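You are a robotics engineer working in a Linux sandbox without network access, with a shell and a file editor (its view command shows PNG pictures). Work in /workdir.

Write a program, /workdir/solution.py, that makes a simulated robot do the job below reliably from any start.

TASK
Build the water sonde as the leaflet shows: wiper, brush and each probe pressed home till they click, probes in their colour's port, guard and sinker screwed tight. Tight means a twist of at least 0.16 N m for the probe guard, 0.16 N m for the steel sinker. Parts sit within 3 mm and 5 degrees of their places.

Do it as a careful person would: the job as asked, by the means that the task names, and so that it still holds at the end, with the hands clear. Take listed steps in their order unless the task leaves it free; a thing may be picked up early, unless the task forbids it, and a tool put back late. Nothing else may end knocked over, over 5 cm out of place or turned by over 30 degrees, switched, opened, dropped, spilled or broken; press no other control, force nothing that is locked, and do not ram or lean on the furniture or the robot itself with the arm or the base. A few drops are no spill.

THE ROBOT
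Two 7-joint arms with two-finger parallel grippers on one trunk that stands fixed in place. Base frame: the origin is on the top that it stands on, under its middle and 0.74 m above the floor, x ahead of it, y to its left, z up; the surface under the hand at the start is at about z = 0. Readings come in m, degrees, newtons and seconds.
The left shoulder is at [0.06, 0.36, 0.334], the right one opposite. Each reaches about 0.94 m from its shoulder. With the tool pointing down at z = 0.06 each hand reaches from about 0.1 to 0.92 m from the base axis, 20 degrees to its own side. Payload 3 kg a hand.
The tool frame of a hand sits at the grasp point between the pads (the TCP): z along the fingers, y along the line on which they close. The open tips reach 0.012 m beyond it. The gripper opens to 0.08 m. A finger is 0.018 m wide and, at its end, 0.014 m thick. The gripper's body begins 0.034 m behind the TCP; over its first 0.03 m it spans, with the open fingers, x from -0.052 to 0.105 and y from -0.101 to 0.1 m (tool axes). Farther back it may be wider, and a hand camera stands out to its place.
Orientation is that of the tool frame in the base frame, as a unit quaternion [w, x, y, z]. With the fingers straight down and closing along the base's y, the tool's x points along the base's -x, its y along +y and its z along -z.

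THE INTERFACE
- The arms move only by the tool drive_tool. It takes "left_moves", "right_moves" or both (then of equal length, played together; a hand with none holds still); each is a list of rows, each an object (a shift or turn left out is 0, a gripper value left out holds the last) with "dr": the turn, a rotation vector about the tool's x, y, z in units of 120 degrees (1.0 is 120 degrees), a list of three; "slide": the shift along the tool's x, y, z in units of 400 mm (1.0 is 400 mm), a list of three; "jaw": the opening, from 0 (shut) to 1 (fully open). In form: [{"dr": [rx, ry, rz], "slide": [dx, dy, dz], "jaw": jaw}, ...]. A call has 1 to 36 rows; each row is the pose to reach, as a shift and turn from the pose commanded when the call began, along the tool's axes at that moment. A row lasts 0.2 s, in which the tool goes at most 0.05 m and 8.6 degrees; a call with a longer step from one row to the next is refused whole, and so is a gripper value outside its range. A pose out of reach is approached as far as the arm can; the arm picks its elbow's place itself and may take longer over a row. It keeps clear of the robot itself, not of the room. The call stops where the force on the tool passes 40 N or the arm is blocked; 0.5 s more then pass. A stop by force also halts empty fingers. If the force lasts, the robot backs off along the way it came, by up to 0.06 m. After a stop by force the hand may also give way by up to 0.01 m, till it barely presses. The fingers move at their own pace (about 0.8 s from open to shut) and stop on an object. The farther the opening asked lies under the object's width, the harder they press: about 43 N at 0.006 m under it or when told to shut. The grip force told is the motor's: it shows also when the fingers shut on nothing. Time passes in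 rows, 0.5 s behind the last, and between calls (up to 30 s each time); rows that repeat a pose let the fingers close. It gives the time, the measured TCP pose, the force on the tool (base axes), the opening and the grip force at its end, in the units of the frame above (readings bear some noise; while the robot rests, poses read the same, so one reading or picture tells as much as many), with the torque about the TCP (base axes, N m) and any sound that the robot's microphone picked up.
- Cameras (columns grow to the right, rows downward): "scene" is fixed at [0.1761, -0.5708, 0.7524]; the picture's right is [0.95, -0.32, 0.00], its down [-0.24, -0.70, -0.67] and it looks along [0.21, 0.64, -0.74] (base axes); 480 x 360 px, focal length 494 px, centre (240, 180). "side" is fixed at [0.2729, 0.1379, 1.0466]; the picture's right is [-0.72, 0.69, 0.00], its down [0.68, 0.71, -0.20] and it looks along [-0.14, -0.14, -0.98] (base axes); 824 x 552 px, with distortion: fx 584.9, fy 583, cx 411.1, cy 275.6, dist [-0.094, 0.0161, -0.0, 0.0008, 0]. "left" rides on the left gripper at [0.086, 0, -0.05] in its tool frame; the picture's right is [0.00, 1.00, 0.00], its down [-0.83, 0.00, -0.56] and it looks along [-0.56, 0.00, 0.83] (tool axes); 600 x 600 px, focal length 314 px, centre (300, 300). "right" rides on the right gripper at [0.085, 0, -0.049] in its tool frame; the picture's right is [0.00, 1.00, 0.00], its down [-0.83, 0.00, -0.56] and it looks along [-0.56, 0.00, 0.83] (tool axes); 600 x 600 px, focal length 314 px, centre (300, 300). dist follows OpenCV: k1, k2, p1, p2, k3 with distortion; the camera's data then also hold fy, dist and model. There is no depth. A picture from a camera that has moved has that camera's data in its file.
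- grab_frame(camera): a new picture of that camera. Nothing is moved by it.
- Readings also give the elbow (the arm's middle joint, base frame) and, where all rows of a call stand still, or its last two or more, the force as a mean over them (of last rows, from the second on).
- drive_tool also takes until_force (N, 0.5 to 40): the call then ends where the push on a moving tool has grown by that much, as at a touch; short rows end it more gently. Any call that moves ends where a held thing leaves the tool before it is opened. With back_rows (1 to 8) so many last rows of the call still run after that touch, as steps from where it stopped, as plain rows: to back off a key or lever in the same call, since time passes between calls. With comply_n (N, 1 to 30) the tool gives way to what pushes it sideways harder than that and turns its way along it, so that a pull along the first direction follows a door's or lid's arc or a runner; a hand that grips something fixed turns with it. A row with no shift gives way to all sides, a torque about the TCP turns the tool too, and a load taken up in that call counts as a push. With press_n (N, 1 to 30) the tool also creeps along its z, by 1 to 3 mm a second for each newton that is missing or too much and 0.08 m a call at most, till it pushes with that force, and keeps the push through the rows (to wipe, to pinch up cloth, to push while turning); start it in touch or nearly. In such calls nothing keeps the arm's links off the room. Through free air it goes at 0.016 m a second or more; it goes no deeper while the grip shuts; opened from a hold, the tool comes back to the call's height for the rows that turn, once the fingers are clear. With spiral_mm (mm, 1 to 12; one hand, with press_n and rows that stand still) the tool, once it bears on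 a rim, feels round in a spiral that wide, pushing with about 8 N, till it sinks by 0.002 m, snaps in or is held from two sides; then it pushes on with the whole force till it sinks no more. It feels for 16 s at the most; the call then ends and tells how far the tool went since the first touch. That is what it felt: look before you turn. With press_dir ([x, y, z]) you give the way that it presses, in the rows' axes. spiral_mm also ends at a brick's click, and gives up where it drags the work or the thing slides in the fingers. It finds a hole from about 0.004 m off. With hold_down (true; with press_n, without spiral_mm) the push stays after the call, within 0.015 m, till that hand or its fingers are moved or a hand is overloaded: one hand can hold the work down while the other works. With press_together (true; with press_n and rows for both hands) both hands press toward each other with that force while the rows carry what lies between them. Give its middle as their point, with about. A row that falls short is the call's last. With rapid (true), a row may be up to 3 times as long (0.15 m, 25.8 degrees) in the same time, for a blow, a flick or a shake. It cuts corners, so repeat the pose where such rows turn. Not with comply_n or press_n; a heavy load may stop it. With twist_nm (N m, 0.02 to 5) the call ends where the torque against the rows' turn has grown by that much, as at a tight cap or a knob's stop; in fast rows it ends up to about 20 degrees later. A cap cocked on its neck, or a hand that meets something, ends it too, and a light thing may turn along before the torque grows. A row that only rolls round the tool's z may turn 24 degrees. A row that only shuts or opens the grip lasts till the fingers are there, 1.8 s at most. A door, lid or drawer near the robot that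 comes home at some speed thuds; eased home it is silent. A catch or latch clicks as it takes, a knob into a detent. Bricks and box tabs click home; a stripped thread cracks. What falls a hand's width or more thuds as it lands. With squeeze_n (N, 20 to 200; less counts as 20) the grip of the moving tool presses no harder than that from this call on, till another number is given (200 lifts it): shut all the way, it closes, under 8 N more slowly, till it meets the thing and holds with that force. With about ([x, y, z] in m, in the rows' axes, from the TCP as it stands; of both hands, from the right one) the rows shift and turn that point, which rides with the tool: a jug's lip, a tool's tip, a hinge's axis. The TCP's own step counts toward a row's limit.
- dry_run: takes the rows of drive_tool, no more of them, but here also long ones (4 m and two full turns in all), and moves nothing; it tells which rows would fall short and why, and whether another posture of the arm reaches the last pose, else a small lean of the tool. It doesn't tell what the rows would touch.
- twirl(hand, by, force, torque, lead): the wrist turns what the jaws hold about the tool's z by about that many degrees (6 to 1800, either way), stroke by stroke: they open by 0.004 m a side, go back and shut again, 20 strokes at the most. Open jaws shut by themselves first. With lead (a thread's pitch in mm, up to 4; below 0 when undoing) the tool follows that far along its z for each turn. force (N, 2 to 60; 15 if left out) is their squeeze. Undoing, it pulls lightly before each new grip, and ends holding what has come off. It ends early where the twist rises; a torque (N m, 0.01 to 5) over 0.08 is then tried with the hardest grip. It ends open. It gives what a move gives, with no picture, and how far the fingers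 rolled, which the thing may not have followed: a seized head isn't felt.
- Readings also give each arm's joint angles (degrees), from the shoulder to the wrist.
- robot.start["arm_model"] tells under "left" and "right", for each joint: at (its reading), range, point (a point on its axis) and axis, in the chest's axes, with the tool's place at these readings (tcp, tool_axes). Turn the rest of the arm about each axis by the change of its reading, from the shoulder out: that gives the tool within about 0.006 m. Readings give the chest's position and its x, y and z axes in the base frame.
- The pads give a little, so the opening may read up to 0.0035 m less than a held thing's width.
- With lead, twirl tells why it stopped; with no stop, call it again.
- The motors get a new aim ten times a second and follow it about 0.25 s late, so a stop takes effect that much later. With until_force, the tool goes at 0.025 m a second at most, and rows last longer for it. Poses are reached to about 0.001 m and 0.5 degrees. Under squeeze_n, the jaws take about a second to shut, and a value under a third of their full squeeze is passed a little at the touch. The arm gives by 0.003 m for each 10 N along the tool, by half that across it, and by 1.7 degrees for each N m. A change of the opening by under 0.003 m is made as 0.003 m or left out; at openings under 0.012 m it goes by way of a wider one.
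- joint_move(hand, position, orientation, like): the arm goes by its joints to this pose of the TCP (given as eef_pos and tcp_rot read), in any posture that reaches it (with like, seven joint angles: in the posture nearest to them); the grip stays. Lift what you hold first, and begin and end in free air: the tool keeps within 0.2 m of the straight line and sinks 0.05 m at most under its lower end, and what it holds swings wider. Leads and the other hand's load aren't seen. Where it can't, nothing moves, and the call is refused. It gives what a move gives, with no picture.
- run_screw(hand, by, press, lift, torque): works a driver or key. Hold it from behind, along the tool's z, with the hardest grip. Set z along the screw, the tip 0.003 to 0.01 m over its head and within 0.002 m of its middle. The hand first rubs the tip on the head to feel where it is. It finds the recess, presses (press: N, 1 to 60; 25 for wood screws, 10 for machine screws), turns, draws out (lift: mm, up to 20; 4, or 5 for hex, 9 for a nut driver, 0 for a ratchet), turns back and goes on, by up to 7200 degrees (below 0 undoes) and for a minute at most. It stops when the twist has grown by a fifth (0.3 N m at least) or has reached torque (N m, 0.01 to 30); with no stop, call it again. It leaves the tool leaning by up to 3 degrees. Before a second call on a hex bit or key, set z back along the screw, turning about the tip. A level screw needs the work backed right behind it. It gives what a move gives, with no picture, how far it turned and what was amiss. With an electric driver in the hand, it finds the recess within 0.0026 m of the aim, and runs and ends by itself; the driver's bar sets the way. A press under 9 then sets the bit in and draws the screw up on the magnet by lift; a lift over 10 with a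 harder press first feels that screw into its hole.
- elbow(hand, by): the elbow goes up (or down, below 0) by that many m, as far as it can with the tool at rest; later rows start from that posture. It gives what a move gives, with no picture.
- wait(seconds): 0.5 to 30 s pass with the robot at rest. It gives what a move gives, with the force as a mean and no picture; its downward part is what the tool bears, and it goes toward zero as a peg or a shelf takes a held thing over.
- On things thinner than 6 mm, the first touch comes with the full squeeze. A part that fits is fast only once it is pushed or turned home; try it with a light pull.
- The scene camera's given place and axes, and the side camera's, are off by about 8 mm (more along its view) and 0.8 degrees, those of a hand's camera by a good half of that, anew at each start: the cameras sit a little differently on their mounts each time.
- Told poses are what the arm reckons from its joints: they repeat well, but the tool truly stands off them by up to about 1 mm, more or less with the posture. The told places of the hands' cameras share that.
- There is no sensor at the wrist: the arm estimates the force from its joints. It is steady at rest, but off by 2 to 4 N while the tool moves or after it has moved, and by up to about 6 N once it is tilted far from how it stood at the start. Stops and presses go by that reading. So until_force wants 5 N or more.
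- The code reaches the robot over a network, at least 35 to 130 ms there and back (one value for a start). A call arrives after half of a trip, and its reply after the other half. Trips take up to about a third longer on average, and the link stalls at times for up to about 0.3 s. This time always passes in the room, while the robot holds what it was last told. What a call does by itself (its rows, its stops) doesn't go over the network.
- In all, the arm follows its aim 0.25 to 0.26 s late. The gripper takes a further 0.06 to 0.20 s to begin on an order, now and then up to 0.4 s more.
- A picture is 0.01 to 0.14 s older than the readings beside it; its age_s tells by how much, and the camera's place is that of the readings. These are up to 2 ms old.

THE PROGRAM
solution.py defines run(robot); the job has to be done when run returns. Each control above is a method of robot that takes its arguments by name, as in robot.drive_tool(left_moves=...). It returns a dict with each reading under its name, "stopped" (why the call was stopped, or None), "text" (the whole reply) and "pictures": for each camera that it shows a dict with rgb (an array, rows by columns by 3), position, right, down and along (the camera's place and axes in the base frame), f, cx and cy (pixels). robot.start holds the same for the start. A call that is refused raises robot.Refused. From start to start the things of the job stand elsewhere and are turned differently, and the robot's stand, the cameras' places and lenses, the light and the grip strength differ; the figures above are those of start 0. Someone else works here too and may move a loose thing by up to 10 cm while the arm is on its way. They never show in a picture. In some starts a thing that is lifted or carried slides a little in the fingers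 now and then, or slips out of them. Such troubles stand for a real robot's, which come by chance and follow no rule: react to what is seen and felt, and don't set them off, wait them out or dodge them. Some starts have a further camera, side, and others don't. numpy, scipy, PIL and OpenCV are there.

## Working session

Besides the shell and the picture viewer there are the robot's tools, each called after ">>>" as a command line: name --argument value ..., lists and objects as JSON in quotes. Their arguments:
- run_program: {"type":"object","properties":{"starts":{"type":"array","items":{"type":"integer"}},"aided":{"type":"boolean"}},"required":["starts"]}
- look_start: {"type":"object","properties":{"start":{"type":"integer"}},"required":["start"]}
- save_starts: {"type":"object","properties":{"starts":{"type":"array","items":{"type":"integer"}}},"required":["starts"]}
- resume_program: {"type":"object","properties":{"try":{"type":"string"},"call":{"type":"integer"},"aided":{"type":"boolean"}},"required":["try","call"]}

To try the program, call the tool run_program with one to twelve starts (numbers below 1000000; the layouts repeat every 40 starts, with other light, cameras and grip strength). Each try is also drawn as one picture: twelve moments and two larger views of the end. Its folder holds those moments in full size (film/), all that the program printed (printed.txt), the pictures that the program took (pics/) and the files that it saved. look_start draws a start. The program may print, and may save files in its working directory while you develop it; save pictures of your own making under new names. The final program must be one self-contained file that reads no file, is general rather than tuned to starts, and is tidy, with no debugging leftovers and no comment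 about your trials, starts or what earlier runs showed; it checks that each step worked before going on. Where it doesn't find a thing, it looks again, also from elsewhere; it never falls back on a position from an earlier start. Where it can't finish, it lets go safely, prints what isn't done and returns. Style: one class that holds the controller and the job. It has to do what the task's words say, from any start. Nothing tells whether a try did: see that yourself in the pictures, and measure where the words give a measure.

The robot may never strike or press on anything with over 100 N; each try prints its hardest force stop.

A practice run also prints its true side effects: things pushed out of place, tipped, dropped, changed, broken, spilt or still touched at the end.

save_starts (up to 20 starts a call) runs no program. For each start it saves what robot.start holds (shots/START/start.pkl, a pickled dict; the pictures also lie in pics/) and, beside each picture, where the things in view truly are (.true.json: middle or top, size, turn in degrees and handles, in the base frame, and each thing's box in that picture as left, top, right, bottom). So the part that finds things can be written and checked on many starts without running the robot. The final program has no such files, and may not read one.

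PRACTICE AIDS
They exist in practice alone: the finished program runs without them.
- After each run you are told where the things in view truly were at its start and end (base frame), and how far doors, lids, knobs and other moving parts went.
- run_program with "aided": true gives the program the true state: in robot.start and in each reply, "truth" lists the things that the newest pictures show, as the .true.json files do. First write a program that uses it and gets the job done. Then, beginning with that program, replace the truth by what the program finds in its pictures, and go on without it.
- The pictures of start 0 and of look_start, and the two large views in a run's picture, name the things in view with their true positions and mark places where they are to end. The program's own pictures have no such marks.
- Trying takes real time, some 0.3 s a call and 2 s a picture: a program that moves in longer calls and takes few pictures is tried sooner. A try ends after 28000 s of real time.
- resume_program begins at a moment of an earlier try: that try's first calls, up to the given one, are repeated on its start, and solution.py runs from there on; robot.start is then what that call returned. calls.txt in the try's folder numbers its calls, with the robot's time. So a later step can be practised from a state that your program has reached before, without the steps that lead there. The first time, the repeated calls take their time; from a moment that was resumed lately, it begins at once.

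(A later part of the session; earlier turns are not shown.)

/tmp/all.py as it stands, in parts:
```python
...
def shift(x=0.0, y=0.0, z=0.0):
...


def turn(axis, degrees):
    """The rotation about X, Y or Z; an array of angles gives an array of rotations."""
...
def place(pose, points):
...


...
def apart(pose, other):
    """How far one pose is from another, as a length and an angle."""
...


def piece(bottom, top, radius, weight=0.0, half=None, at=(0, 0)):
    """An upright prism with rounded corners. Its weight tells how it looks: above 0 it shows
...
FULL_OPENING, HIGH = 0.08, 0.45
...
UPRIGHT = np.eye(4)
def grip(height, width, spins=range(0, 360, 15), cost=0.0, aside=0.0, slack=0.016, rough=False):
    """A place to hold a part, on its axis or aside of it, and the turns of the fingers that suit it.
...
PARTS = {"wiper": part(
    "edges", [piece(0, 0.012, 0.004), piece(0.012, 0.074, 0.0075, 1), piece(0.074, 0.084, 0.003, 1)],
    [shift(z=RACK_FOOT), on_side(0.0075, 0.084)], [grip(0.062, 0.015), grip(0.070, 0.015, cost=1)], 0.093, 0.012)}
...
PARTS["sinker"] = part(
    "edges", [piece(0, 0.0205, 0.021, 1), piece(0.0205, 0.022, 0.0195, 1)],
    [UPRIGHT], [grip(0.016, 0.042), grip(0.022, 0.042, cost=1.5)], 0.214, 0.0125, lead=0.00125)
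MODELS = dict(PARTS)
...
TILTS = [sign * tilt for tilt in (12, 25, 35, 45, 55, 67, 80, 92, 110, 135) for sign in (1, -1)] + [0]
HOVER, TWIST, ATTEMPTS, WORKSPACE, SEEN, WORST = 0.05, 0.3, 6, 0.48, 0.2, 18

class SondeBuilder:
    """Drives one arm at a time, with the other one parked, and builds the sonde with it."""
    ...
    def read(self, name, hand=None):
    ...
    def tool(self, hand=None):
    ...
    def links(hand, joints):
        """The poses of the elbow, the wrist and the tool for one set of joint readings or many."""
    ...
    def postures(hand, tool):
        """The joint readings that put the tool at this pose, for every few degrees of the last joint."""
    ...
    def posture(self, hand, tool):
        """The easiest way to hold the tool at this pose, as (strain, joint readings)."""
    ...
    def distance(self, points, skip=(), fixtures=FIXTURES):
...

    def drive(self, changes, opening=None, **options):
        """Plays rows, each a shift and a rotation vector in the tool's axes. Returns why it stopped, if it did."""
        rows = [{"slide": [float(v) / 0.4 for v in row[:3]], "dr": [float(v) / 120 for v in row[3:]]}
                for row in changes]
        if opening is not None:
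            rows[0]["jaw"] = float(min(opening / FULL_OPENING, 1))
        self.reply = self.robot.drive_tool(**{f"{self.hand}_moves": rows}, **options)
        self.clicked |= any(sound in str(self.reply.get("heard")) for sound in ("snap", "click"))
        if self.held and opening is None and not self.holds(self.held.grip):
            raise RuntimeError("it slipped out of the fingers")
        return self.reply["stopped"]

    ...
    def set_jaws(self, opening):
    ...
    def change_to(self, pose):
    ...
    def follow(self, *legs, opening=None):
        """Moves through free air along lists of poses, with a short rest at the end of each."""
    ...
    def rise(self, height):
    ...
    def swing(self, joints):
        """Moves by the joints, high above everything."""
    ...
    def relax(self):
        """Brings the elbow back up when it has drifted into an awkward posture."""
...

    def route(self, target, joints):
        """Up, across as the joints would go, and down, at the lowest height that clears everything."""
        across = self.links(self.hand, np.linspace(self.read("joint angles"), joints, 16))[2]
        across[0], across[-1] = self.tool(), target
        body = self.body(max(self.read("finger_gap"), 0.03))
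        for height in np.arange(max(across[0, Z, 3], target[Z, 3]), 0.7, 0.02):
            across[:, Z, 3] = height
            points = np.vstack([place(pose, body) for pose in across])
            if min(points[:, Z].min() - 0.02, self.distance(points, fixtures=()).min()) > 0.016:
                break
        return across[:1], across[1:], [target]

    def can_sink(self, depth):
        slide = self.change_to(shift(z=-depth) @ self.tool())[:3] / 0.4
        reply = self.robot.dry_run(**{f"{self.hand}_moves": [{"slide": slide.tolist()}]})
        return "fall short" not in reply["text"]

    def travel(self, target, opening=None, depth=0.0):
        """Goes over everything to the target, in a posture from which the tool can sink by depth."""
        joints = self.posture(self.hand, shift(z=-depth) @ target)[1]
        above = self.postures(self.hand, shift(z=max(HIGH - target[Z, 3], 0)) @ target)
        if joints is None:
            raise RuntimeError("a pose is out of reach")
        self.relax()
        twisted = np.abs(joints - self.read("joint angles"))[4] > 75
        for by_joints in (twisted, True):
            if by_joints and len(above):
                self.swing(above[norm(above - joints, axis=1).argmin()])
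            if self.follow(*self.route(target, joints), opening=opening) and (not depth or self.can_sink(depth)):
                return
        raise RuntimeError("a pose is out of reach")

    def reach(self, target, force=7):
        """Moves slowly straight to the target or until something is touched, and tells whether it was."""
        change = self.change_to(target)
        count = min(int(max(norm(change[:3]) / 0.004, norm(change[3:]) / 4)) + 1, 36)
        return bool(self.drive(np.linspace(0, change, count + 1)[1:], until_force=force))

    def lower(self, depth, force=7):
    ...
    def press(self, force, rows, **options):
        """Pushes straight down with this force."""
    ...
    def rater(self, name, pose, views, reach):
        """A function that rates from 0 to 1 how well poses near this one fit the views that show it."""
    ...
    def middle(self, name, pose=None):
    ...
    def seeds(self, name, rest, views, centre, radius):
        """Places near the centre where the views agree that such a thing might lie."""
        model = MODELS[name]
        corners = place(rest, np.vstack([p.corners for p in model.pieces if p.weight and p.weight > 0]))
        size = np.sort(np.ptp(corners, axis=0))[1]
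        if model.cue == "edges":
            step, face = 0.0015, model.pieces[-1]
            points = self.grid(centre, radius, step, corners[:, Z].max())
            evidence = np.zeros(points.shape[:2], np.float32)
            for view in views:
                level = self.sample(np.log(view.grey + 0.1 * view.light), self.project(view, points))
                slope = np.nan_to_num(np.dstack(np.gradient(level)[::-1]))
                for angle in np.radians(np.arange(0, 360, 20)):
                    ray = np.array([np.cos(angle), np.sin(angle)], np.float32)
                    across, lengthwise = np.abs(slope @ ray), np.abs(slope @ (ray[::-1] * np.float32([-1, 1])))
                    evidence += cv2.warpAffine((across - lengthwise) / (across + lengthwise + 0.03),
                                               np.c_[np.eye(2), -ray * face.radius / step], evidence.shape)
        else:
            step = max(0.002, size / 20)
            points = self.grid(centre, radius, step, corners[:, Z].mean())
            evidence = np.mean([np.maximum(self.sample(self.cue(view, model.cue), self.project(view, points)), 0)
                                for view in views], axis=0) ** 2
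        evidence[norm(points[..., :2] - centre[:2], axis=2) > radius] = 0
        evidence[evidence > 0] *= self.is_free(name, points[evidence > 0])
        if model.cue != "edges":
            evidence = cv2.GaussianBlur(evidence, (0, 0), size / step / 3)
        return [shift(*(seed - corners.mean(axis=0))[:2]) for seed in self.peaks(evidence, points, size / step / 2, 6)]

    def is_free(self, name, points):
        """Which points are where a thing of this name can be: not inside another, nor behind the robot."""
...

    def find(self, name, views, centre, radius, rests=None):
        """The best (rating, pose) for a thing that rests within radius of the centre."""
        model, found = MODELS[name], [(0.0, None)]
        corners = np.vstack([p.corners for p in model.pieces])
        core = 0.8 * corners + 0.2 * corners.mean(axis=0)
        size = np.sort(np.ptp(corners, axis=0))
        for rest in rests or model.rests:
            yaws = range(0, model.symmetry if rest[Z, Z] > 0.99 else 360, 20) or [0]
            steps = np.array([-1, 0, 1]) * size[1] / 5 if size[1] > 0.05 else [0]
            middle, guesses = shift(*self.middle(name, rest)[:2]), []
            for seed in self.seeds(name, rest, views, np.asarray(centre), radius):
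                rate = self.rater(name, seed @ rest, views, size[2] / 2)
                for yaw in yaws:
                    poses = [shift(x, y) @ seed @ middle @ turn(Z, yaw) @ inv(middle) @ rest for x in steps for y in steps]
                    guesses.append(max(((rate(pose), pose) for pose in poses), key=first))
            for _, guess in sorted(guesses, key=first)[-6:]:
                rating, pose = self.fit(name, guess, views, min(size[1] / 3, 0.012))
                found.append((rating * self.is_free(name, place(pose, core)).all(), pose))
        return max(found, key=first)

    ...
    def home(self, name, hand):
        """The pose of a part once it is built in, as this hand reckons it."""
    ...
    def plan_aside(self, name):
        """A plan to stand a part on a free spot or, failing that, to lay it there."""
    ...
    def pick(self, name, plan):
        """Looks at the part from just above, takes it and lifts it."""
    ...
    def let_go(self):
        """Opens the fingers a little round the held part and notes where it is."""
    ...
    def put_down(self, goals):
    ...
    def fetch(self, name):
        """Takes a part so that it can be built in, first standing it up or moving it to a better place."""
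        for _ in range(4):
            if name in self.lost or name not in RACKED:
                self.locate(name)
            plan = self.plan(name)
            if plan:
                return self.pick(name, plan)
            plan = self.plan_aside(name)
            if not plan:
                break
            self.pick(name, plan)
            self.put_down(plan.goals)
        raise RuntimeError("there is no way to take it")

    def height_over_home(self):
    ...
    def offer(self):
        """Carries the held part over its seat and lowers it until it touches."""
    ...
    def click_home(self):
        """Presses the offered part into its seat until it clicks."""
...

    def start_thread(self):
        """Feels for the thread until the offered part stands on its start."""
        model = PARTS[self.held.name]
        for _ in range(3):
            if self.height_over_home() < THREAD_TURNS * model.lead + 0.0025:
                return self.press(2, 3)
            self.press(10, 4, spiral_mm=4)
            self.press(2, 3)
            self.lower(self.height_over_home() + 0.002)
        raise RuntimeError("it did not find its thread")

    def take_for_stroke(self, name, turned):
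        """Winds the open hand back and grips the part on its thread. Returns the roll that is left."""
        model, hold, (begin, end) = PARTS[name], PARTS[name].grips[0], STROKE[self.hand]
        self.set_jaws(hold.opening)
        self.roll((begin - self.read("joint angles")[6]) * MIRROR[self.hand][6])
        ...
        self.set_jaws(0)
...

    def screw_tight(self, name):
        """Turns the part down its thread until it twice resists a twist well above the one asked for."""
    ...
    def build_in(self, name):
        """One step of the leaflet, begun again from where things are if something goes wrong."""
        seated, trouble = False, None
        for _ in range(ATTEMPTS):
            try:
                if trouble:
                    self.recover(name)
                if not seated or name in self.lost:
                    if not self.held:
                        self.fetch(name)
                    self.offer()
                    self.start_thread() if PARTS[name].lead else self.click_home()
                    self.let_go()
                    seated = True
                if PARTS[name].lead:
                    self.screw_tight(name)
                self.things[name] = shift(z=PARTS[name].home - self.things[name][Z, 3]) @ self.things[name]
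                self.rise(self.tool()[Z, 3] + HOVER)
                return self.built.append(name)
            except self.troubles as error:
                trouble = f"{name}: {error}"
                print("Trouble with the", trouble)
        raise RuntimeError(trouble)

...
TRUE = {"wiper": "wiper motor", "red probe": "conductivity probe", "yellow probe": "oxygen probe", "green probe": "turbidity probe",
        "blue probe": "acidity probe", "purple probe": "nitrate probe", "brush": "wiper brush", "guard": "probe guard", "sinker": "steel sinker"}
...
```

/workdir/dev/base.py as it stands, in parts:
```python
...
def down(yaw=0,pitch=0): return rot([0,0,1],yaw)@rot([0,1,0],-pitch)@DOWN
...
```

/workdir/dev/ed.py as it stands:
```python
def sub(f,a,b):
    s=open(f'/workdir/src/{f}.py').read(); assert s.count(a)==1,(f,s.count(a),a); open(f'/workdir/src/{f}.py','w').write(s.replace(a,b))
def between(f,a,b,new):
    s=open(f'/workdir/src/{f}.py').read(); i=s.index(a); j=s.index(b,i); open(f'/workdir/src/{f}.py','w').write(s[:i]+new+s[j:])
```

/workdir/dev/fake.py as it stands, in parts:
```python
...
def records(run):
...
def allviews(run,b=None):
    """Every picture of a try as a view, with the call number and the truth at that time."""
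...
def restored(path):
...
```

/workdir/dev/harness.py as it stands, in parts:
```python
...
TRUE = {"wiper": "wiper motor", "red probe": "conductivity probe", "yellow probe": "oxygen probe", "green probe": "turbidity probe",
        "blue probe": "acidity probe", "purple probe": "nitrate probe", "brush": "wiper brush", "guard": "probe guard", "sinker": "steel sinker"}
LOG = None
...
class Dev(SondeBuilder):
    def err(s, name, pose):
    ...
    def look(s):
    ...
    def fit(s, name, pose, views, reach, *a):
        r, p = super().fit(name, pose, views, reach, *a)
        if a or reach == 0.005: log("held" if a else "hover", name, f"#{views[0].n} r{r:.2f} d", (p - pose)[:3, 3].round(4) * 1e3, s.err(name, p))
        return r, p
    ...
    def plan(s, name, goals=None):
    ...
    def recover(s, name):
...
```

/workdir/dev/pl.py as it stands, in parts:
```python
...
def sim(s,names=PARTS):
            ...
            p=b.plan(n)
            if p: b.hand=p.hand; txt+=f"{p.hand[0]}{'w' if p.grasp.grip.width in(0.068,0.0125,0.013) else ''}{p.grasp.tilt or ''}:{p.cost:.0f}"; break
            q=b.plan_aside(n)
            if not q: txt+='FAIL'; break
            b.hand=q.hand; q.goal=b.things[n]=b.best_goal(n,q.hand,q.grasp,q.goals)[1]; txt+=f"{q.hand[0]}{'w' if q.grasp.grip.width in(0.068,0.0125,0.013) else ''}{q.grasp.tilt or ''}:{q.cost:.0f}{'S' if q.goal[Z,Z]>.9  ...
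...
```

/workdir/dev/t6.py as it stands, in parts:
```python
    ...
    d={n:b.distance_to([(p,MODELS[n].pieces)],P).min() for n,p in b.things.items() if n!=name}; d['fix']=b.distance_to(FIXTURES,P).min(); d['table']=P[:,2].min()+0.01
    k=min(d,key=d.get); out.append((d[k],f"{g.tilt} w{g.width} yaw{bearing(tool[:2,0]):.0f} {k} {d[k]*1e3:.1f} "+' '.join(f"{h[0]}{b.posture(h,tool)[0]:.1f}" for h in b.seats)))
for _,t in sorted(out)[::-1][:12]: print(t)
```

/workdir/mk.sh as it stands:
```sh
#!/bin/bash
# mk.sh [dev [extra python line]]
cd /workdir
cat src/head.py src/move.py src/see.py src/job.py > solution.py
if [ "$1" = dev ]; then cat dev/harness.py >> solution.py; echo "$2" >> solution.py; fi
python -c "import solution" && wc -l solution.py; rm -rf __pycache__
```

```bash
cd /workdir/dev && cat > /tmp/e.py <<'EOF'
from ed import *
sub('head','[piece(0, 0.0205, 0.021, 1), piece(0.0205, 0.022, 0.0195, 1)]','[piece(0, 0.02, 0.021, 1), piece(0.0199, 0.02, 0.021, 1), piece(0.0219, 0.022, 0.019, 1)]')
between('move','    def route(','    def reach(','''    def route(self, target, joints):
        """Up, across as the joints would go but high enough to clear everything, and down."""
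        across = self.links(self.hand, np.linspace(self.read("joint angles"), joints, 24))[2]
        across[0], across[-1] = self.tool(), target
        body = self.body(max(self.read("finger_gap"), 0.03))
        for height in np.arange(across[:, Z, 3].min(), 0.7, 0.02):
            across[:, Z, 3] = np.maximum(across[:, Z, 3], height)
            points = np.vstack([place(pose, body) for pose in across])
            if min(points[:, Z].min() - 0.02, self.distance(points, fixtures=()).min()) > 0.016:
                break
        return across[:1], across[1:], [target]

    def can_follow(self, poses):
        reply = self.robot.dry_run(**self.moves([self.change_to(pose) for pose in poses]))
        return "fall short" not in reply["text"]

    def travel(self, target, opening=None, depth=0.0):
        """Goes over everything to the target, in a posture from which the tool can sink by depth."""
        lowest = shift(z=-depth) @ target
        joints = self.posture(self.hand, lowest)[1]
        if joints is not None:
            self.relax()
            above = self.postures(self.hand, shift(z=max(HIGH - target[Z, 3], 0)) @ target)
            twisted = np.abs(joints - self.read("joint angles"))[[2, 4]].max() > 70
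            for by_joints in (twisted, True):
                if by_joints and len(above):
                    self.swing(above[norm(above - joints, axis=1).argmin()])
                legs = self.route(target, joints)
                if self.can_follow([*np.vstack(legs), lowest]) and self.follow(*legs, opening=opening):
                    return
        raise RuntimeError("a pose is out of reach")

''')
between('move','    def drive(','        self.clicked |=','''    def moves(self, changes, opening=None):
        """The working hand's rows for changes that are each a shift and a rotation vector in the tool's axes."""
        rows = [{"slide": [float(v) / 0.4 for v in row[:3]], "dr": [float(v) / 120 for v in row[3:]]}
                for row in changes]
        if opening is not None:
            rows[0]["jaw"] = float(min(opening / FULL_OPENING, 1))
        return {f"{self.hand}_moves": rows}

    def drive(self, changes, opening=None, **options):
        """Plays rows and returns why the robot stopped, if it did."""
        self.reply = self.robot.drive_tool(**self.moves(changes, opening), **options)
''')
between('see','            for _, guess in sorted(guesses','        return max(found, key=first)','''            fits = [self.fit(name, guess, views, reach) for _, guess in sorted(guesses, key=first)[-5:]]
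            if fits and abs(rest[Z, Z]) < 0.9:
                fits += [self.fit(name, guess, views, reach / 3) for guess in self.ends(name, max(fits, key=first)[1], views)]
            found += [(rating * self.is_free(name, place(pose, core)).all(), pose) for rating, pose in fits]
''')
sub('see','''        size = np.sort(np.ptp(corners, axis=0))
        for rest in rests''','''        size = np.sort(np.ptp(corners, axis=0))
        reach = min(size[1] / 3, 0.012)
        for rest in rests''')
sub('see','''    def find(self,''','''    def ends(self, name, pose, views):
        """For a lying thing, the best place along its axis as it is, and the best one end for end."""
        length = MODELS[name].pieces[-1].top
        rate = self.rater(name, pose, views, length / 2)
        return [max((pose @ shift(z=along) @ way for along in np.linspace(-0.35, 0.35, 29) * length), key=rate)
                for way in (UPRIGHT, shift(z=length) @ turn(X, 180))]

    def find(self,''')
between('job','            plan = self.plan(name)\n','        raise RuntimeError("there is no way','''            plan = self.plan(name)
            aside = None if plan and plan.cost < EASY else self.plan_aside(name)
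            if plan and not (aside and aside.cost + 3 < plan.cost):
                return self.pick(name, plan)
            if not aside:
                break
            self.pick(name, aside)
            self.put_down(aside.goals)
''')
sub('head','SEEN, WORST = 0.05, 0.3, 6, 0.48, 0.2, 18','SEEN, EASY, WORST = 0.05, 0.3, 6, 0.48, 0.2, 9, 18')
between('job','    def start_thread','    def take_for_stroke','''    def straighten(self, name, grasp):
        """Takes up the play of the wiper's shaft, so that the brush sits square over the sonde's middle."""
        for _ in range(4):
            rating, seen = self.fit(name, self.things[name], [self.look()], 0.004)
            goal = self.home(name, self.hand)
            goal = min(goal, goal @ turn(Z, 180), key=lambda pose: apart(pose, seen)[1])
            self.things[name] = seen
            if rating < SEEN or max(np.divide(apart(seen, goal), (0.0013, 2))) < 1:
                return
            self.set_jaws(grasp.grip.opening)
            if not any(self.reach(shift(z=height) @ seen @ grasp.pose) for height in (0.02, 0.001)):
                self.set_jaws(0)
                self.reach(shift(z=0.001) @ goal @ grasp.pose)
                self.set_jaws(grasp.grip.opening)
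            self.rise(self.tool()[Z, 3] + HOVER)

    def start_thread(self):
        """Feels for the thread until the offered part holds on to it under a light pull."""
        for attempt in range(4):
            if attempt:
                self.lower(self.height_over_home() + 0.002)
                self.press(10, 4, spiral_mm=4)
            self.press(2, 3)
            if self.lower(-0.006, 8):
                return self.press(2, 4)
        raise RuntimeError("it did not find its thread")

''')
between('job','        seated, trouble = False, None','            except self.troubles','''        seated, trouble = False, None
        for _ in range(ATTEMPTS):
            try:
                if trouble:
                    self.recover(name)
                if not seated or name in self.lost:
                    if not self.held:
                        self.fetch(name)
                    self.offer()
                    self.start_thread() if PARTS[name].lead else self.click_home()
                    seated = self.held
                    self.let_go()
                if PARTS[name].lead:
                    self.screw_tight(name)
                self.things[name] = shift(z=PARTS[name].home - self.things[name][Z, 3]) @ self.things[name]
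                self.rise(self.tool()[Z, 3] + HOVER)
                if PARTS[name].symmetry:
                    self.straighten(name, seated)
                return self.built.append(name)
''')
s=open('/workdir/dev/pl.py').read().replace("""            if p: b.hand=p.hand;""","""            q=None if p and p.cost<EASY else b.plan_aside(n)
            if p and not(q and q.cost+3<p.cost): b.hand=p.hand;""").replace("            q=b.plan_aside(n)\n",""); open('/workdir/dev/pl.py','w').write(s)
s=open('/workdir/dev/harness.py').read().replace("if a or reach == 0.005:","if a or reach == 0.005 or reach == 0.004 and len(views) == 1 and name == 'brush':"); open('/workdir/dev/harness.py','w').write(s)
EOF
PYTHONPATH=. python /tmp/e.py
cat > t5.py <<'EOF'
from fake import *
for run,st,ns in(('022_start48',171,(173,175)),('022_start49',158,(160,162)),('022_start0',162,(164,166))):
    b,V=allviews(run,restored(f'/workdir/runs/{run}/state_{st}.pkl')); V={v.n:v for v in V}; b.robot.truth=V[ns[0]].truth
    t0=time.time(); b.find('guard',[V[n] for n in ns],b.middle('guard'),0.13); print(time.time()-t0, b.err('guard',b.things['guard']))
for run,st,ns in(('022_start0',243,(245,247,250,258)),('022_start49',243,(246,248,252,259))):
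    b,V=allviews(run,restored(f'/workdir/runs/{run}/state_{st}.pkl')); V={v.n:v for v in V}; b.robot.truth=V[ns[0]].truth
    r,p=b.find('sinker',[V[n] for n in ns[:2]],b.middle('sinker'),0.13); b.fit('sinker',p,[V[ns[2]]],0.005)
    v=V[ns[3]]; b.robot.truth=v.truth; del b.things['sinker']; G=shift(*np.array(v.truth['steel sinker']['centre'])-(0.001,0,0.012))
    for fr in([1,2],[0,1],[0,1,2]): b.fit('sinker',G,[v],0.003,v.tool,fr,1000)
EOF
python t5.py; python t6.py 29 brush
```

```text
find guard [173, 175] r0.69 err[-0.4 0.4 -0.5] yaw 130.8 true -147.0 tilt 90
1.0426878929138184 err[0.7 -0.0 -0.5] yaw 130.5 true -147.0 tilt 90
find guard [160, 162] r0.67 err[-1.5 0.0 -0.5] yaw -165.2 true -82.0 tilt 90
1.022641658782959 err[-3.5 0.3 -0.5] yaw -163.9 true -82.0 tilt 90
find guard [164, 166] r0.70 err[-0.2 -0.6 -0.5] yaw -87.3 true -6.0 tilt 90
0.8887970447540283 err[0.4 0.2 -0.5] yaw -87.1 true -6.0 tilt 90
find sinker [245, 247] r0.74 err[-0.9 -0.8 0.0] yaw 0.0 true 79.0 tilt 0
hover sinker #250 r0.48 d [-0.2 -0.2  0. ] err[-1.1 -1.0 0.0] yaw 0.0 true 79.0 tilt 0
held sinker #258 r0.34 d [0.4 0.3 1.9] err[-0.6 0.3 0.9] yaw -0.0 true -47.0 tilt 0
held sinker #258 r0.36 d [-0.9 -2.6  0.6] err[-1.9 -2.6 -0.4] yaw -0.0 true -47.0 tilt 0
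held sinker #258 r0.36 d [-0.7 -1.9  0.8] err[-1.7 -1.9 -0.2] yaw -0.0 true -47.0 tilt 0
find sinker [246, 248] r0.69 err[-0.6 0.8 0.0] yaw 0.0 true 115.0 tilt 0
hover sinker #252 r0.48 d [0.  0.1 0. ] err[-0.6 0.9 0.0] yaw 0.0 true 115.0 tilt 0
held sinker #259 r0.28 d [0.4 0.4 0.4] err[-0.6 0.4 -0.6] yaw -0.0 true 172.0 tilt 1
held sinker #259 r0.30 d [-0.2  0.7  0.1] err[-1.2 0.7 -0.9] yaw -0.0 true 172.0 tilt 1
held sinker #259 r0.30 d [-0.4  0.9  0. ] err[-1.4 0.9 -1.0] yaw -0.0 true 172.0 tilt 1Traceback (most recent call last):
  File "/workdir/dev/t6.py", line 8, in <module>
    tool=b.things[name]@g.pose; P=place(tool,np.vstack([PALM]+b.fingers(min(g.width+SLACK,.08))))
                                                                            ^^^^^^^
AttributeError: 'types.SimpleNamespace' object has no attribute 'width'
```

```bash
cd /workdir/dev && sed -i 's/min(g.width+SLACK,.08)/g.grip.opening/; s/w{g.width}/w{g.grip.width} a{g.grip.point[0]}/' t6.py && python t6.py 29 brush; cd ..; ./mk.sh dev
```

```text
35 w0.068 a0.0 yaw16 easel 0.0 l0.5 r0.4
35 w0.068 a0.0 yaw-164 sonde 0.0 l7.2 r9.5
35 w0.014 a0.0 yaw106 rack 0.0 l7.4 r1.0
35 w0.014 a0.0 yaw-74 sonde 0.0 l0.6 r2.1
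35 w0.013 a0.022 yaw81 easel 0.0 l2.6 r0.5
35 w0.013 a0.022 yaw131 sonde 0.0 l10.1 r2.8
35 w0.013 a0.022 yaw106 sonde 0.0 l7.1 r1.0
35 w0.013 a0.022 yaw-99 sonde 0.0 l0.9 r5.9
35 w0.013 a0.022 yaw-74 sonde 0.0 l0.6 r1.7
35 w0.013 a0.022 yaw-49 easel 0.0 l0.6 r0.5
35 w0.013 a0.0 yaw81 easel 0.0 l2.7 r0.5
35 w0.013 a0.0 yaw131 sonde 0.0 l10.7 r2.7
1242 solution.py
```

>>> run_program --starts '[41,42,43,45,46,47,50,51,52,53]' --aided true

```text
start 41: the program ran to its end; ended at 529 s after 347 calls; force stops 1, the hardest at 40 N; side effects: none; picture: runs/025_start41/film.png
truly, at the start (base frame, m): wiper motor middle [0.193, 0.086, 0.052], turned -60.0 degrees; acidity probe middle [0.211, 0.154, 0.047], turned -60.0 degrees; conductivity probe middle [0.143, 0.173, 0.047], turned -60.0 degrees; oxygen probe middle [0.236, 0.111, 0.047], turned -60.0 degrees; turbidity probe middle [0.168, 0.13, 0.047], turned -60.0 degrees; nitrate probe middle [0.187, 0.198, 0.047], turned -60.0 degrees; wiper brush middle [0.132, -0.22, 0.008], turned -68.0 degrees; probe guard middle [0.45, -0.244, 0.043], turned -127.0 degrees; steel sinker middle [0.248, -0.133, 0.011], turned 33.0 degrees; leaflet middle [0.51, 0.127, 0.133], turned -86.0 degrees; bleed knob middle [0.39, 0.46, 0.01], turned -90.0 degrees
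truly, at the end (base frame, m): wiper motor middle [0.29, 0.0, 0.135], turned -15.0 degrees; acidity probe middle [0.261, 0.0, 0.13], turned -164.0 degrees; conductivity probe middle [0.281, -0.028, 0.13], turned -151.0 degrees; oxygen probe middle [0.314, -0.017, 0.13], turned -54.0 degrees; turbidity probe middle [0.314, 0.017, 0.13], turned -43.0 degrees; nitrate probe middle [0.281, 0.028, 0.13], turned 111.0 degrees; wiper brush middle [0.291, 0.001, 0.176], turned -90.0 degrees; probe guard middle [0.311, -0.213, 0.054], turned -164.0 degrees; steel sinker middle [0.248, -0.133, 0.011], turned 33.0 degrees; leaflet middle [0.604, 0.74, 0.133], turned -90.0 degrees
Trouble with the blue probe: it slipped out of the fingers
Trouble with the blue probe: stopped in row 9 (right hand): the force on the tool passed its limit at 40 N (the readings are from after the stop); the commanded pose is now the measured one
Trouble with the brush: a pose is out of reach
Trouble with the brush: a pose is out of reach
Trouble with the brush: a pose is out of reach
Trouble with the brush: a pose is out of reach
Trouble with the guard: it slipped out of the fingers
Trouble with the guard: the hand met something on its way down
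Trouble with the guard: the hand met something on its way down
Trouble with the guard: the hand met something on its way down
Trouble with the guard: the fingers missed it
Trouble with the guard: it is not where it was
Stopped (guard: it is not where it was). Not built in: guard, sinker
time 529.0

start 42: the program ran to its end; ended at 317 s after 182 calls; force stops 0; side effects: none; picture: runs/025_start42/film.png
truly, at the start (base frame, m): wiper motor middle [0.134, 0.088, 0.052], turned -112.0 degrees; acidity probe middle [0.199, 0.116, 0.047], turned -112.0 degrees; conductivity probe middle [0.171, 0.181, 0.047], turned -112.0 degrees; oxygen probe middle [0.18, 0.07, 0.047], turned -112.0 degrees; turbidity probe middle [0.152, 0.135, 0.047], turned -112.0 degrees; nitrate probe middle [0.217, 0.162, 0.047], turned -112.0 degrees; wiper brush middle [0.367, -0.378, 0.008], turned -130.0 degrees; probe guard middle [0.453, -0.049, 0.043], turned 28.0 degrees; steel sinker middle [0.285, -0.263, 0.011], turned -150.0 degrees; leaflet middle [0.598, -0.118, 0.133], turned -90.0 degrees
truly, at the end (base frame, m): wiper motor middle [0.291, -0.1, 0.135], turned -163.0 degrees; acidity probe middle [0.198, 0.116, 0.047], turned -112.0 degrees; conductivity probe middle [0.281, -0.128, 0.13], turned -168.0 degrees; oxygen probe middle [0.314, -0.117, 0.13], turned -35.0 degrees; turbidity probe middle [0.324, -0.013, 0.012], turned -4.0 degrees; nitrate probe middle [0.217, 0.162, 0.047], turned -112.0 degrees; wiper brush middle [0.367, -0.378, 0.008], turned -130.0 degrees; probe guard middle [0.453, -0.049, 0.043], turned 28.0 degrees; steel sinker middle [0.285, -0.263, 0.011], turned -150.0 degrees
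Trouble with the green probe: it slipped out of the fingers
Trouble with the green probe: it is not where it was
Trouble with the green probe: it is not where it was
Trouble with the green probe: the fingers missed it
Trouble with the green probe: it is not where it was
Trouble with the green probe: it is not where it was
Stopped (green probe: it is not where it was). Not built in: green probe, blue probe, purple probe, brush, guard, sinker
time 316.5

start 43: the program ran to its end; ended at 589 s after 332 calls; force stops 0; side effects: none; picture: runs/025_start43/film.png
truly, at the start (base frame, m): wiper motor middle [0.285, 0.105, 0.052], turned -56.0 degrees; acidity probe middle [0.298, 0.174, 0.047], turned -56.0 degrees; conductivity probe middle [0.229, 0.187, 0.047], turned -56.0 degrees; oxygen probe middle [0.327, 0.133, 0.047], turned -56.0 degrees; turbidity probe middle [0.257, 0.146, 0.047], turned -56.0 degrees; nitrate probe middle [0.27, 0.216, 0.047], turned -56.0 degrees; wiper brush middle [0.411, -0.022, 0.008], turned 171.0 degrees; probe guard middle [0.31, -0.117, 0.043], turned 71.0 degrees; steel sinker middle [0.418, -0.256, 0.011], turned -75.0 degrees; leaflet middle [0.605, -0.03, 0.133], turned -88.0 degrees; bleed knob middle [0.39, 0.46, 0.01], turned -90.0 degrees; extraction cartridge middle [0.295, 0.441, 0.047], turned -90.0 degrees; extraction cartridge middle [0.295, 0.487, 0.047], turned -90.0 degrees; vacuum gauge middle [0.4, 0.55, 0.017], turned -90.0 degrees
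truly, at the end (base frame, m): wiper motor middle [0.29, 0.0, 0.135], turned 36.0 degrees; acidity probe middle [0.262, 0.001, 0.13], turned -7.0 degrees; conductivity probe middle [0.282, -0.026, 0.13], turned -153.0 degrees; oxygen probe middle [0.314, -0.016, 0.13], turned 173.0 degrees; turbidity probe middle [0.314, 0.017, 0.13], turned -56.0 degrees; nitrate probe middle [0.281, 0.028, 0.13], turned 52.0 degrees; wiper brush middle [0.291, 0.0, 0.176], turned 90.0 degrees; probe guard middle [0.29, 0.0, 0.161], turned 159.0 degrees; steel sinker middle [0.29, 0.0, 0.225], turned 60.0 degrees; leaflet middle [0.604, 0.74, 0.133], turned -90.0 degrees
The sonde is built.
time 588.9

start 45: the program ran to its end; ended at 391 s after 247 calls; force stops 0; side effects: none; picture: runs/025_start45/film.png
truly, at the start (base frame, m): wiper motor middle [0.22, 0.108, 0.052], turned -72.0 degrees; acidity probe middle [0.252, 0.171, 0.047], turned -72.0 degrees; conductivity probe middle [0.189, 0.204, 0.047], turned -72.0 degrees; oxygen probe middle [0.267, 0.123, 0.047], turned -72.0 degrees; turbidity probe middle [0.205, 0.156, 0.047], turned -72.0 degrees; nitrate probe middle [0.237, 0.219, 0.047], turned -72.0 degrees; wiper brush middle [0.385, 0.193, 0.008], turned 69.0 degrees; probe guard middle [0.239, -0.182, 0.043], turned -26.0 degrees; steel sinker middle [0.419, -0.259, 0.011], turned 99.0 degrees; bleed knob middle [0.39, 0.46, 0.01], turned -90.0 degrees; vacuum gauge middle [0.4, 0.55, 0.017], turned -90.0 degrees; extraction cartridge middle [0.295, 0.441, 0.047], turned -90.0 degrees; extraction cartridge middle [0.295, 0.487, 0.047], turned -90.0 degrees; extraction cartridge middle [0.295, 0.533, 0.047], turned -90.0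 degrees; leaflet middle [0.552, 0.097, 0.133], turned -85.0 degrees; extraction cartridge middle [0.295, 0.579, 0.047], turned -90.0 degrees
truly, at the end (base frame, m): wiper motor middle [0.29, 0.0, 0.135], turned 117.0 degrees; acidity probe middle [0.261, 0.001, 0.13], turned 172.0 degrees; conductivity probe middle [0.281, -0.028, 0.13], turned -153.0 degrees; oxygen probe middle [0.313, -0.017, 0.13], turned 119.0 degrees; turbidity probe middle [0.314, 0.018, 0.13], turned 126.0 degrees; nitrate probe middle [0.281, 0.028, 0.13], turned 35.0 degrees; wiper brush middle [0.291, 0.0, 0.176], turned 89.0 degrees; probe guard middle [0.239, -0.182, 0.043], turned -26.0 degrees; steel sinker middle [0.419, -0.259, 0.011], turned 99.0 degrees
Trouble with the guard: a pose is out of reach
Trouble with the guard: a pose is out of reach
Trouble with the guard: it found no way there; nothing moved
Trouble with the guard: it found no way there; nothing moved
Trouble with the guard: it is not where it was
Trouble with the guard: a pose is out of reach
Stopped (guard: a pose is out of reach). Not built in: guard, sinker
time 391.1

start 46: the program ran to its end; ended at 472 s after 284 calls; force stops 0; side effects: none; picture: runs/025_start46/film.png
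truly, at the start (base frame, m): wiper motor middle [0.259, 0.1, 0.052], turned -110.0 degrees; acidity probe middle [0.323, 0.13, 0.047], turned -110.0 degrees; conductivity probe middle [0.293, 0.194, 0.047], turned -110.0 degrees; oxygen probe middle [0.306, 0.083, 0.047], turned -110.0 degrees; turbidity probe middle [0.276, 0.147, 0.047], turned -110.0 degrees; nitrate probe middle [0.34, 0.177, 0.047], turned -110.0 degrees; wiper brush middle [0.323, -0.185, 0.008], turned 162.0 degrees; probe guard middle [0.223, -0.333, 0.043], turned -3.0 degrees; steel sinker middle [0.135, -0.025, 0.011], turned 33.0 degrees; leaflet middle [0.527, 0.017, 0.133], turned -99.0 degrees
truly, at the end (base frame, m): wiper motor middle [0.24, -0.05, 0.135], turned 138.0 degrees; acidity probe middle [0.211, -0.049, 0.13], turned -26.0 degrees; conductivity probe middle [0.231, -0.078, 0.13], turned -157.0 degrees; oxygen probe middle [0.264, -0.067, 0.13], turned 148.0 degrees; turbidity probe middle [0.264, -0.032, 0.13], turned -43.0 degrees; nitrate probe middle [0.231, -0.021, 0.13], turned 55.0 degrees; wiper brush middle [0.24, -0.05, 0.176], turned 90.0 degrees; probe guard middle [0.223, -0.333, 0.043], turned -3.0 degrees; steel sinker middle [0.135, -0.025, 0.011], turned 33.0 degrees; leaflet middle [0.554, 0.69, 0.133], turned -90.0 degrees
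Trouble with the blue probe: it slipped out of the fingers
Trouble with the guard: a pose is out of reach
Trouble with the guard: a pose is out of reach
Trouble with the guard: a pose is out of reach
Trouble with the guard: there is no way to take it
Trouble with the guard: there is no way to take it
Trouble with the guard: there is no way to take it
Stopped (guard: there is no way to take it). Not built in: guard, sinker
time 472.2

start 47: the program ran to its end; ended at 524 s after 303 calls; force stops 0; side effects: none; picture: runs/025_start47/film.png
truly, at the start (base frame, m): wiper motor middle [0.171, -0.014, 0.052], turned -67.0 degrees; acidity probe middle [0.198, 0.051, 0.047], turned -67.0 degrees; conductivity probe middle [0.133, 0.078, 0.047], turned -67.0 degrees; oxygen probe middle [0.217, 0.005, 0.047], turned -67.0 degrees; turbidity probe middle [0.152, 0.032, 0.047], turned -67.0 degrees; nitrate probe middle [0.179, 0.097, 0.047], turned -67.0 degrees; wiper brush middle [0.333, 0.088, 0.008], turned 81.0 degrees; probe guard middle [0.413, -0.393, 0.043], turned -99.0 degrees; steel sinker middle [0.199, -0.17, 0.011], turned 120.0 degrees; leaflet middle [0.577, -0.067, 0.133], turned -85.0 degrees
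truly, at the end (base frame, m): wiper motor middle [0.291, -0.1, 0.135], turned -46.0 degrees; acidity probe middle [0.261, -0.1, 0.13], turned 145.0 degrees; conductivity probe middle [0.281, -0.128, 0.13], turned -79.0 degrees; oxygen probe middle [0.314, -0.117, 0.13], turned 139.0 degrees; turbidity probe middle [0.314, -0.082, 0.13], turned 127.0 degrees; nitrate probe middle [0.282, -0.072, 0.13], turned 37.0 degrees; wiper brush middle [0.291, -0.1, 0.176], turned 91.0 degrees; probe guard middle [0.413, -0.393, 0.043], turned -99.0 degrees; steel sinker middle [0.199, -0.17, 0.011], turned 120.0 degrees; leaflet middle [0.604, 0.64, 0.133], turned -90.0 degrees
Trouble with the green probe: it slipped out of the fingers
Trouble with the brush: the fingers missed it
Trouble with the guard: a pose is out of reach
Trouble with the guard: a pose is out of reach
Trouble with the guard: a pose is out of reach
Trouble with the guard: a pose is out of reach
Trouble with the guard: a pose is out of reach
Trouble with the guard: a pose is out of reach
Stopped (guard: a pose is out of reach). Not built in: guard, sinker
time 522.6

start 50: the program ran to its end; ended at 896 s after 418 calls; force stops 0; side effects: none; picture: runs/025_start50/film.png
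truly, at the start (base frame, m): wiper motor middle [0.177, 0.249, 0.052], turned -120.0 degrees; acidity probe middle [0.245, 0.268, 0.047], turned -120.0 degrees; conductivity probe middle [0.226, 0.336, 0.047], turned -120.0 degrees; oxygen probe middle [0.22, 0.224, 0.047], turned -120.0 degrees; turbidity probe middle [0.201, 0.292, 0.047], turned -120.0 degrees; nitrate probe middle [0.27, 0.311, 0.047], turned -120.0 degrees; wiper brush middle [0.48, -0.291, 0.008], turned -146.0 degrees; probe guard middle [0.318, -0.115, 0.043], turned 161.0 degrees; steel sinker middle [0.193, -0.217, 0.011], turned 64.0 degrees; bleed knob middle [0.39, 0.56, 0.01], turned -90.0 degrees; extraction cartridge middle [0.295, 0.541, 0.047], turned -90.0 degrees; extraction cartridge middle [0.295, 0.587, 0.047], turned -90.0 degrees; vacuum gauge middle [0.4, 0.65, 0.017], turned -90.0 degrees; leaflet middle [0.483, 0.201, 0.133], turned -80.0 degrees; extraction cartridge middle [0.295, 0.633, 0.047], turned -90.0 degrees; flow valve middle [0.245, 0.541, 0.025], turned -90.0 degrees
truly, at the end (base frame, m): 
Trouble with the red probe: it found no way there; nothing moved
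Trouble with the red probe: it found no way there; nothing moved
Trouble with the green probe: it found no way there; nothing moved
Trouble with the green probe: it found no way there; nothing moved
Trouble with the sinker: it slipped out of the fingers
Trouble with the sinker: it did not find its thread
Trouble with the sinker: it did not find its thread
Trouble with the sinker: it did not find its thread
Trouble with the sinker: it did not find its thread
Trouble with the sinker: it did not find its thread
Stopped (sinker: it did not find its thread). Not built in: sinker
time 896.4

start 51: the program ran to its end; ended at 445 s after 271 calls; force stops 2, the hardest at 40 N; side effects: none; picture: runs/025_start51/film.png
truly, at the start (base frame, m): wiper motor middle [0.335, 0.214, 0.052], turned -114.0 degrees; acidity probe middle [0.401, 0.239, 0.047], turned -114.0 degrees; conductivity probe middle [0.375, 0.305, 0.047], turned -114.0 degrees; oxygen probe middle [0.38, 0.193, 0.047], turned -114.0 degrees; turbidity probe middle [0.355, 0.259, 0.047], turned -114.0 degrees; nitrate probe middle [0.421, 0.285, 0.047], turned -114.0 degrees; wiper brush middle [0.44, 0.07, 0.008], turned -120.0 degrees; probe guard middle [0.216, -0.179, 0.043], turned 156.0 degrees; steel sinker middle [0.483, -0.193, 0.011], turned -15.0 degrees; leaflet middle [0.586, 0.112, 0.133], turned -87.0 degrees; probe block middle [0.378, 0.249, 0.011], turned -114.0 degrees; extraction cartridge middle [0.295, 0.441, 0.047], turned -90.0 degrees; bleed knob middle [0.39, 0.46, 0.01], turned -90.0 degrees; extraction cartridge middle [0.295, 0.487, 0.047], turned -90.0 degrees; vacuum gauge middle [0.4, 0.55, 0.017], turned -90.0 degrees; extraction cartridge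 middle [0.295, 0.533, 0.047], turned -90.0 degrees
truly, at the end (base frame, m): wiper motor middle [0.29, 0.0, 0.135], turned -101.0 degrees; acidity probe middle [0.262, 0.0, 0.13], turned 179.0 degrees; conductivity probe middle [0.281, -0.028, 0.13], turned -146.0 degrees; oxygen probe middle [0.313, -0.017, 0.13], turned -35.0 degrees; turbidity probe middle [0.314, 0.018, 0.13], turned -53.0 degrees; nitrate probe middle [0.281, 0.027, 0.13], turned -22.0 degrees; wiper brush middle [0.29, -0.001, 0.176], turned 90.0 degrees; probe guard middle [0.409, -0.068, 0.054], turned -9.0 degrees; steel sinker middle [0.483, -0.193, 0.011], turned -15.0 degrees; leaflet middle [0.586, 0.112, 0.133], turned -87.0 degrees
Trouble with the guard: it is not where it was
Trouble with the guard: it slipped out of the fingers
Trouble with the guard: stopped in row 9 (right hand): the force on the tool passed its limit at 40 N (the readings are from after the stop); the commanded pose is now the measured one
Trouble with the guard: it is not where it was
Trouble with the guard: stopped in row 3 (right hand): the force on the tool passed its limit at 40 N (the readings are from after the stop); the commanded pose is now the measured one
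Trouble with the guard: it is not where it was
Stopped (guard: it is not where it was). Not built in: guard, sinker
time 444.5

start 52: the program ran to its end; ended at 502 s after 318 calls; force stops 0; side effects: none; picture: runs/025_start52/film.png
truly, at the start (base frame, m): wiper motor middle [0.233, 0.211, 0.052], turned -92.0 degrees; acidity probe middle [0.284, 0.259, 0.047], turned -92.0 degrees; conductivity probe middle [0.236, 0.311, 0.047], turned -92.0 degrees; oxygen probe middle [0.283, 0.209, 0.047], turned -92.0 degrees; turbidity probe middle [0.234, 0.261, 0.047], turned -92.0 degrees; nitrate probe middle [0.286, 0.309, 0.047], turned -92.0 degrees; wiper brush middle [0.381, -0.021, 0.008], turned 0.0 degrees; probe guard middle [0.367, -0.187, 0.043], turned 121.0 degrees; steel sinker middle [0.215, -0.268, 0.011], turned -81.0 degrees; leaflet middle [0.562, 0.137, 0.133], turned -81.0 degrees; extraction cartridge middle [0.295, 0.541, 0.047], turned -90.0 degrees; probe block middle [0.259, 0.26, 0.011], turned -92.0 degrees; bleed knob middle [0.39, 0.56, 0.01], turned -90.0 degrees; extraction cartridge middle [0.295, 0.587, 0.047], turned -90.0 degrees; flow valve middle [0.245, 0.541, 0.025], turned -90.0 degrees; extraction cartridge middle [0.295, 0.633, 0.047], turned -90.0 degrees
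truly, at the end (base frame, m): wiper motor middle [0.29, 0.1, 0.135], turned -37.0 degrees; acidity probe middle [0.261, 0.1, 0.13], turned -4.0 degrees; conductivity probe middle [0.281, 0.073, 0.13], turned 24.0 degrees; oxygen probe middle [0.313, 0.083, 0.13], turned -21.0 degrees; turbidity probe middle [0.314, 0.117, 0.13], turned -39.0 degrees; nitrate probe middle [0.281, 0.128, 0.13], turned -75.0 degrees; wiper brush middle [0.29, 0.101, 0.176], turned -90.0 degrees; probe guard middle [0.29, 0.1, 0.161], turned -73.0 degrees; steel sinker middle [0.215, -0.268, 0.011], turned -81.0 degrees
Trouble with the sinker: a pose is out of reach
Trouble with the sinker: it found no way there; nothing moved
Trouble with the sinker: it found no way there; nothing moved
Trouble with the sinker: it found no way there; nothing moved
Trouble with the sinker: it found no way there; nothing moved
Trouble with the sinker: it found no way there; nothing moved
Stopped (sinker: it found no way there; nothing moved). Not built in: sinker
time 500.6

start 53: the program ran to its end; ended at 606 s after 347 calls; force stops 0; side effects: none; picture: runs/025_start53/film.png
truly, at the start (base frame, m): wiper motor middle [0.151, 0.118, 0.052], turned -118.0 degrees; acidity probe middle [0.219, 0.138, 0.047], turned -118.0 degrees; conductivity probe middle [0.198, 0.206, 0.047], turned -118.0 degrees; oxygen probe middle [0.195, 0.094, 0.047], turned -118.0 degrees; turbidity probe middle [0.175, 0.162, 0.047], turned -118.0 degrees; nitrate probe middle [0.242, 0.182, 0.047], turned -118.0 degrees; wiper brush middle [0.372, -0.103, 0.008], turned 94.0 degrees; probe guard middle [0.171, -0.215, 0.043], turned -23.0 degrees; steel sinker middle [0.198, -0.026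, 0.011], turned 47.0 degrees; leaflet middle [0.556, -0.123, 0.133], turned -105.0 degrees; bleed knob middle [0.39, 0.46, 0.01], turned -90.0 degrees; extraction cartridge middle [0.295, 0.441, 0.047], turned -90.0 degrees; vacuum gauge middle [0.4, 0.55, 0.017], turned -90.0 degrees; extraction cartridge middle [0.295, 0.487, 0.047], turned -90.0 degrees; extraction cartridge middle [0.295, 0.533, 0.047], turned -90.0 degrees; extraction cartridge middle [0.295, 0.579, 0.047], turned -90.0 degrees
truly, at the end (base frame, m): wiper motor middle [0.29, 0.001, 0.135], turned 99.0 degrees; acidity probe middle [0.262, 0.0, 0.13], turned 170.0 degrees; conductivity probe middle [0.281, -0.028, 0.13], turned -154.0 degrees; oxygen probe middle [0.314, -0.017, 0.13], turned 131.0 degrees; turbidity probe middle [0.314, 0.018, 0.13], turned -37.0 degrees; nitrate probe middle [0.281, 0.028, 0.13], turned -80.0 degrees; wiper brush middle [0.29, 0.001, 0.176], turned 90.0 degrees; probe guard middle [0.29, 0.0, 0.161], turned 36.0 degrees; steel sinker middle [0.29, 0.0, 0.225], turned -125.0 degrees
The sonde is built.
time 605.7
```

```bash
cd /workdir/dev && cat > sl.py <<'EOF'
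from fake import *
# slides and drops of held parts, from the truth
INV={v:k for k,v in TRUE.items()}
for d in sorted(glob.glob(f'/workdir/runs/{sys.argv[1]}*')):
    run=d.split('/')[-1]; rec=records(run); base={}; prev=None; out=[]
    for n,(name,kw,r) in enumerate(rec):
        if isinstance(r,str) or name not in('drive_tool','joint_move','elbow'): continue
        h=kw.get('hand') or ('left' if 'left_moves' in kw else 'right'); b=SondeBuilder.__new__(SondeBuilder); b.reply=r; T=b.tool(h)
        P={INV[t['name']]:t for t in r.get('truth') or [] if t['name'] in INV}
        if r[h+'_grasp_force']>10:
            if not base:
                c=[(norm(np.array(t['centre'])-T[:3,3]),k) for k,t in P.items()]
                if c and min(c)[0]<0.07: k=min(c)[1]; base=dict(k=k,p=place(inv(T),P[k]['centre']),t=r['time'],z=T[2,3])
            elif base['k'] in P and not base.get('gone'):
                p=place(inv(T),P[base['k']]['centre']); dd=p-base['p']; t=P[base['k']]
                if norm(dd)>0.0028:
                    out.append(f"#{n} {base['k']} {name[:1]}{len(kw.get(h+'_moves',''))}{[k for k in kw if k in('press_n','until_force','twist_nm')] or ''} dt{r['time']-base['t']:.1f} z{prev:.2f}>{T[2,3]:.2f} d{(dd*1e3).round().astype(int)} gap{r[h+'_finger_gap']} at{t['centre']} tilt{t['tilt']} {r.get('heard') or ''}"); base['p']=p; base['gone']=norm(dd)>0.03
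        else: base={}
        prev=T[2,3]
    print(run); print('\n'.join('   '+o for o in out))
EOF
python sl.py 025; python sl.py 022
```

```text
025_start41
   #133 blue probe d2 dt1.3 z0.07>0.12 d[-1  0 51] gap0.0 at[0.211, 0.154, 0.047] tilt0 
   #272 guard d9 dt3.0 z0.09>0.39 d[-343    7   67] gap0.0 at[0.322, -0.18, 0.068] tilt122 thud
025_start42
   #109 green probe d21 dt5.0 z0.12>0.20 d[-17 -17 162] gap0.0 at[0.316, -0.022, 0.014] tilt79 thud
025_start43

025_start45

025_start46
   #128 blue probe d2 dt1.2 z0.07>0.12 d[ 1  1 51] gap0.0 at[0.324, 0.13, 0.047] tilt0 
025_start47
   #113 green probe d2 dt1.1 z0.07>0.12 d[ 1  0 50] gap0.0 at[0.152, 0.031, 0.047] tilt0 
025_start50
   #295 sinker d16 dt3.2 z0.07>0.20 d[ 13 -54 185] gap0.0 at[0.165, -0.169, 0.011] tilt180 
025_start51
   #118 green probe d8['press_n'] dt15.0 z0.16>0.15 d[-3  1  0] gap0.0137 at[0.314, 0.018, 0.13] tilt3 snap
   #219 guard d22 dt4.4 z0.09>0.17 d[-90 -50 111] gap0.0 at[0.348, -0.079, 0.062] tilt156 thud
025_start52

025_start53

022_start0
   #235 brush d8['twist_nm'] dt2.4 z0.21>0.21 d[ 1  3 -1] gap0.031 at[0.291, -0.001, 0.176] tilt1 
   #273 sinker d3 dt36.0 z0.24>0.24 d[1 0 3] gap0.0409 at[0.29, 0.0, 0.229] tilt0 
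022_start48

022_start49
   #225 brush d11['twist_nm'] dt2.8 z0.22>0.22 d[ 2  2 -1] gap0.0311 at[0.291, -0.549, 0.176] tilt1 
```

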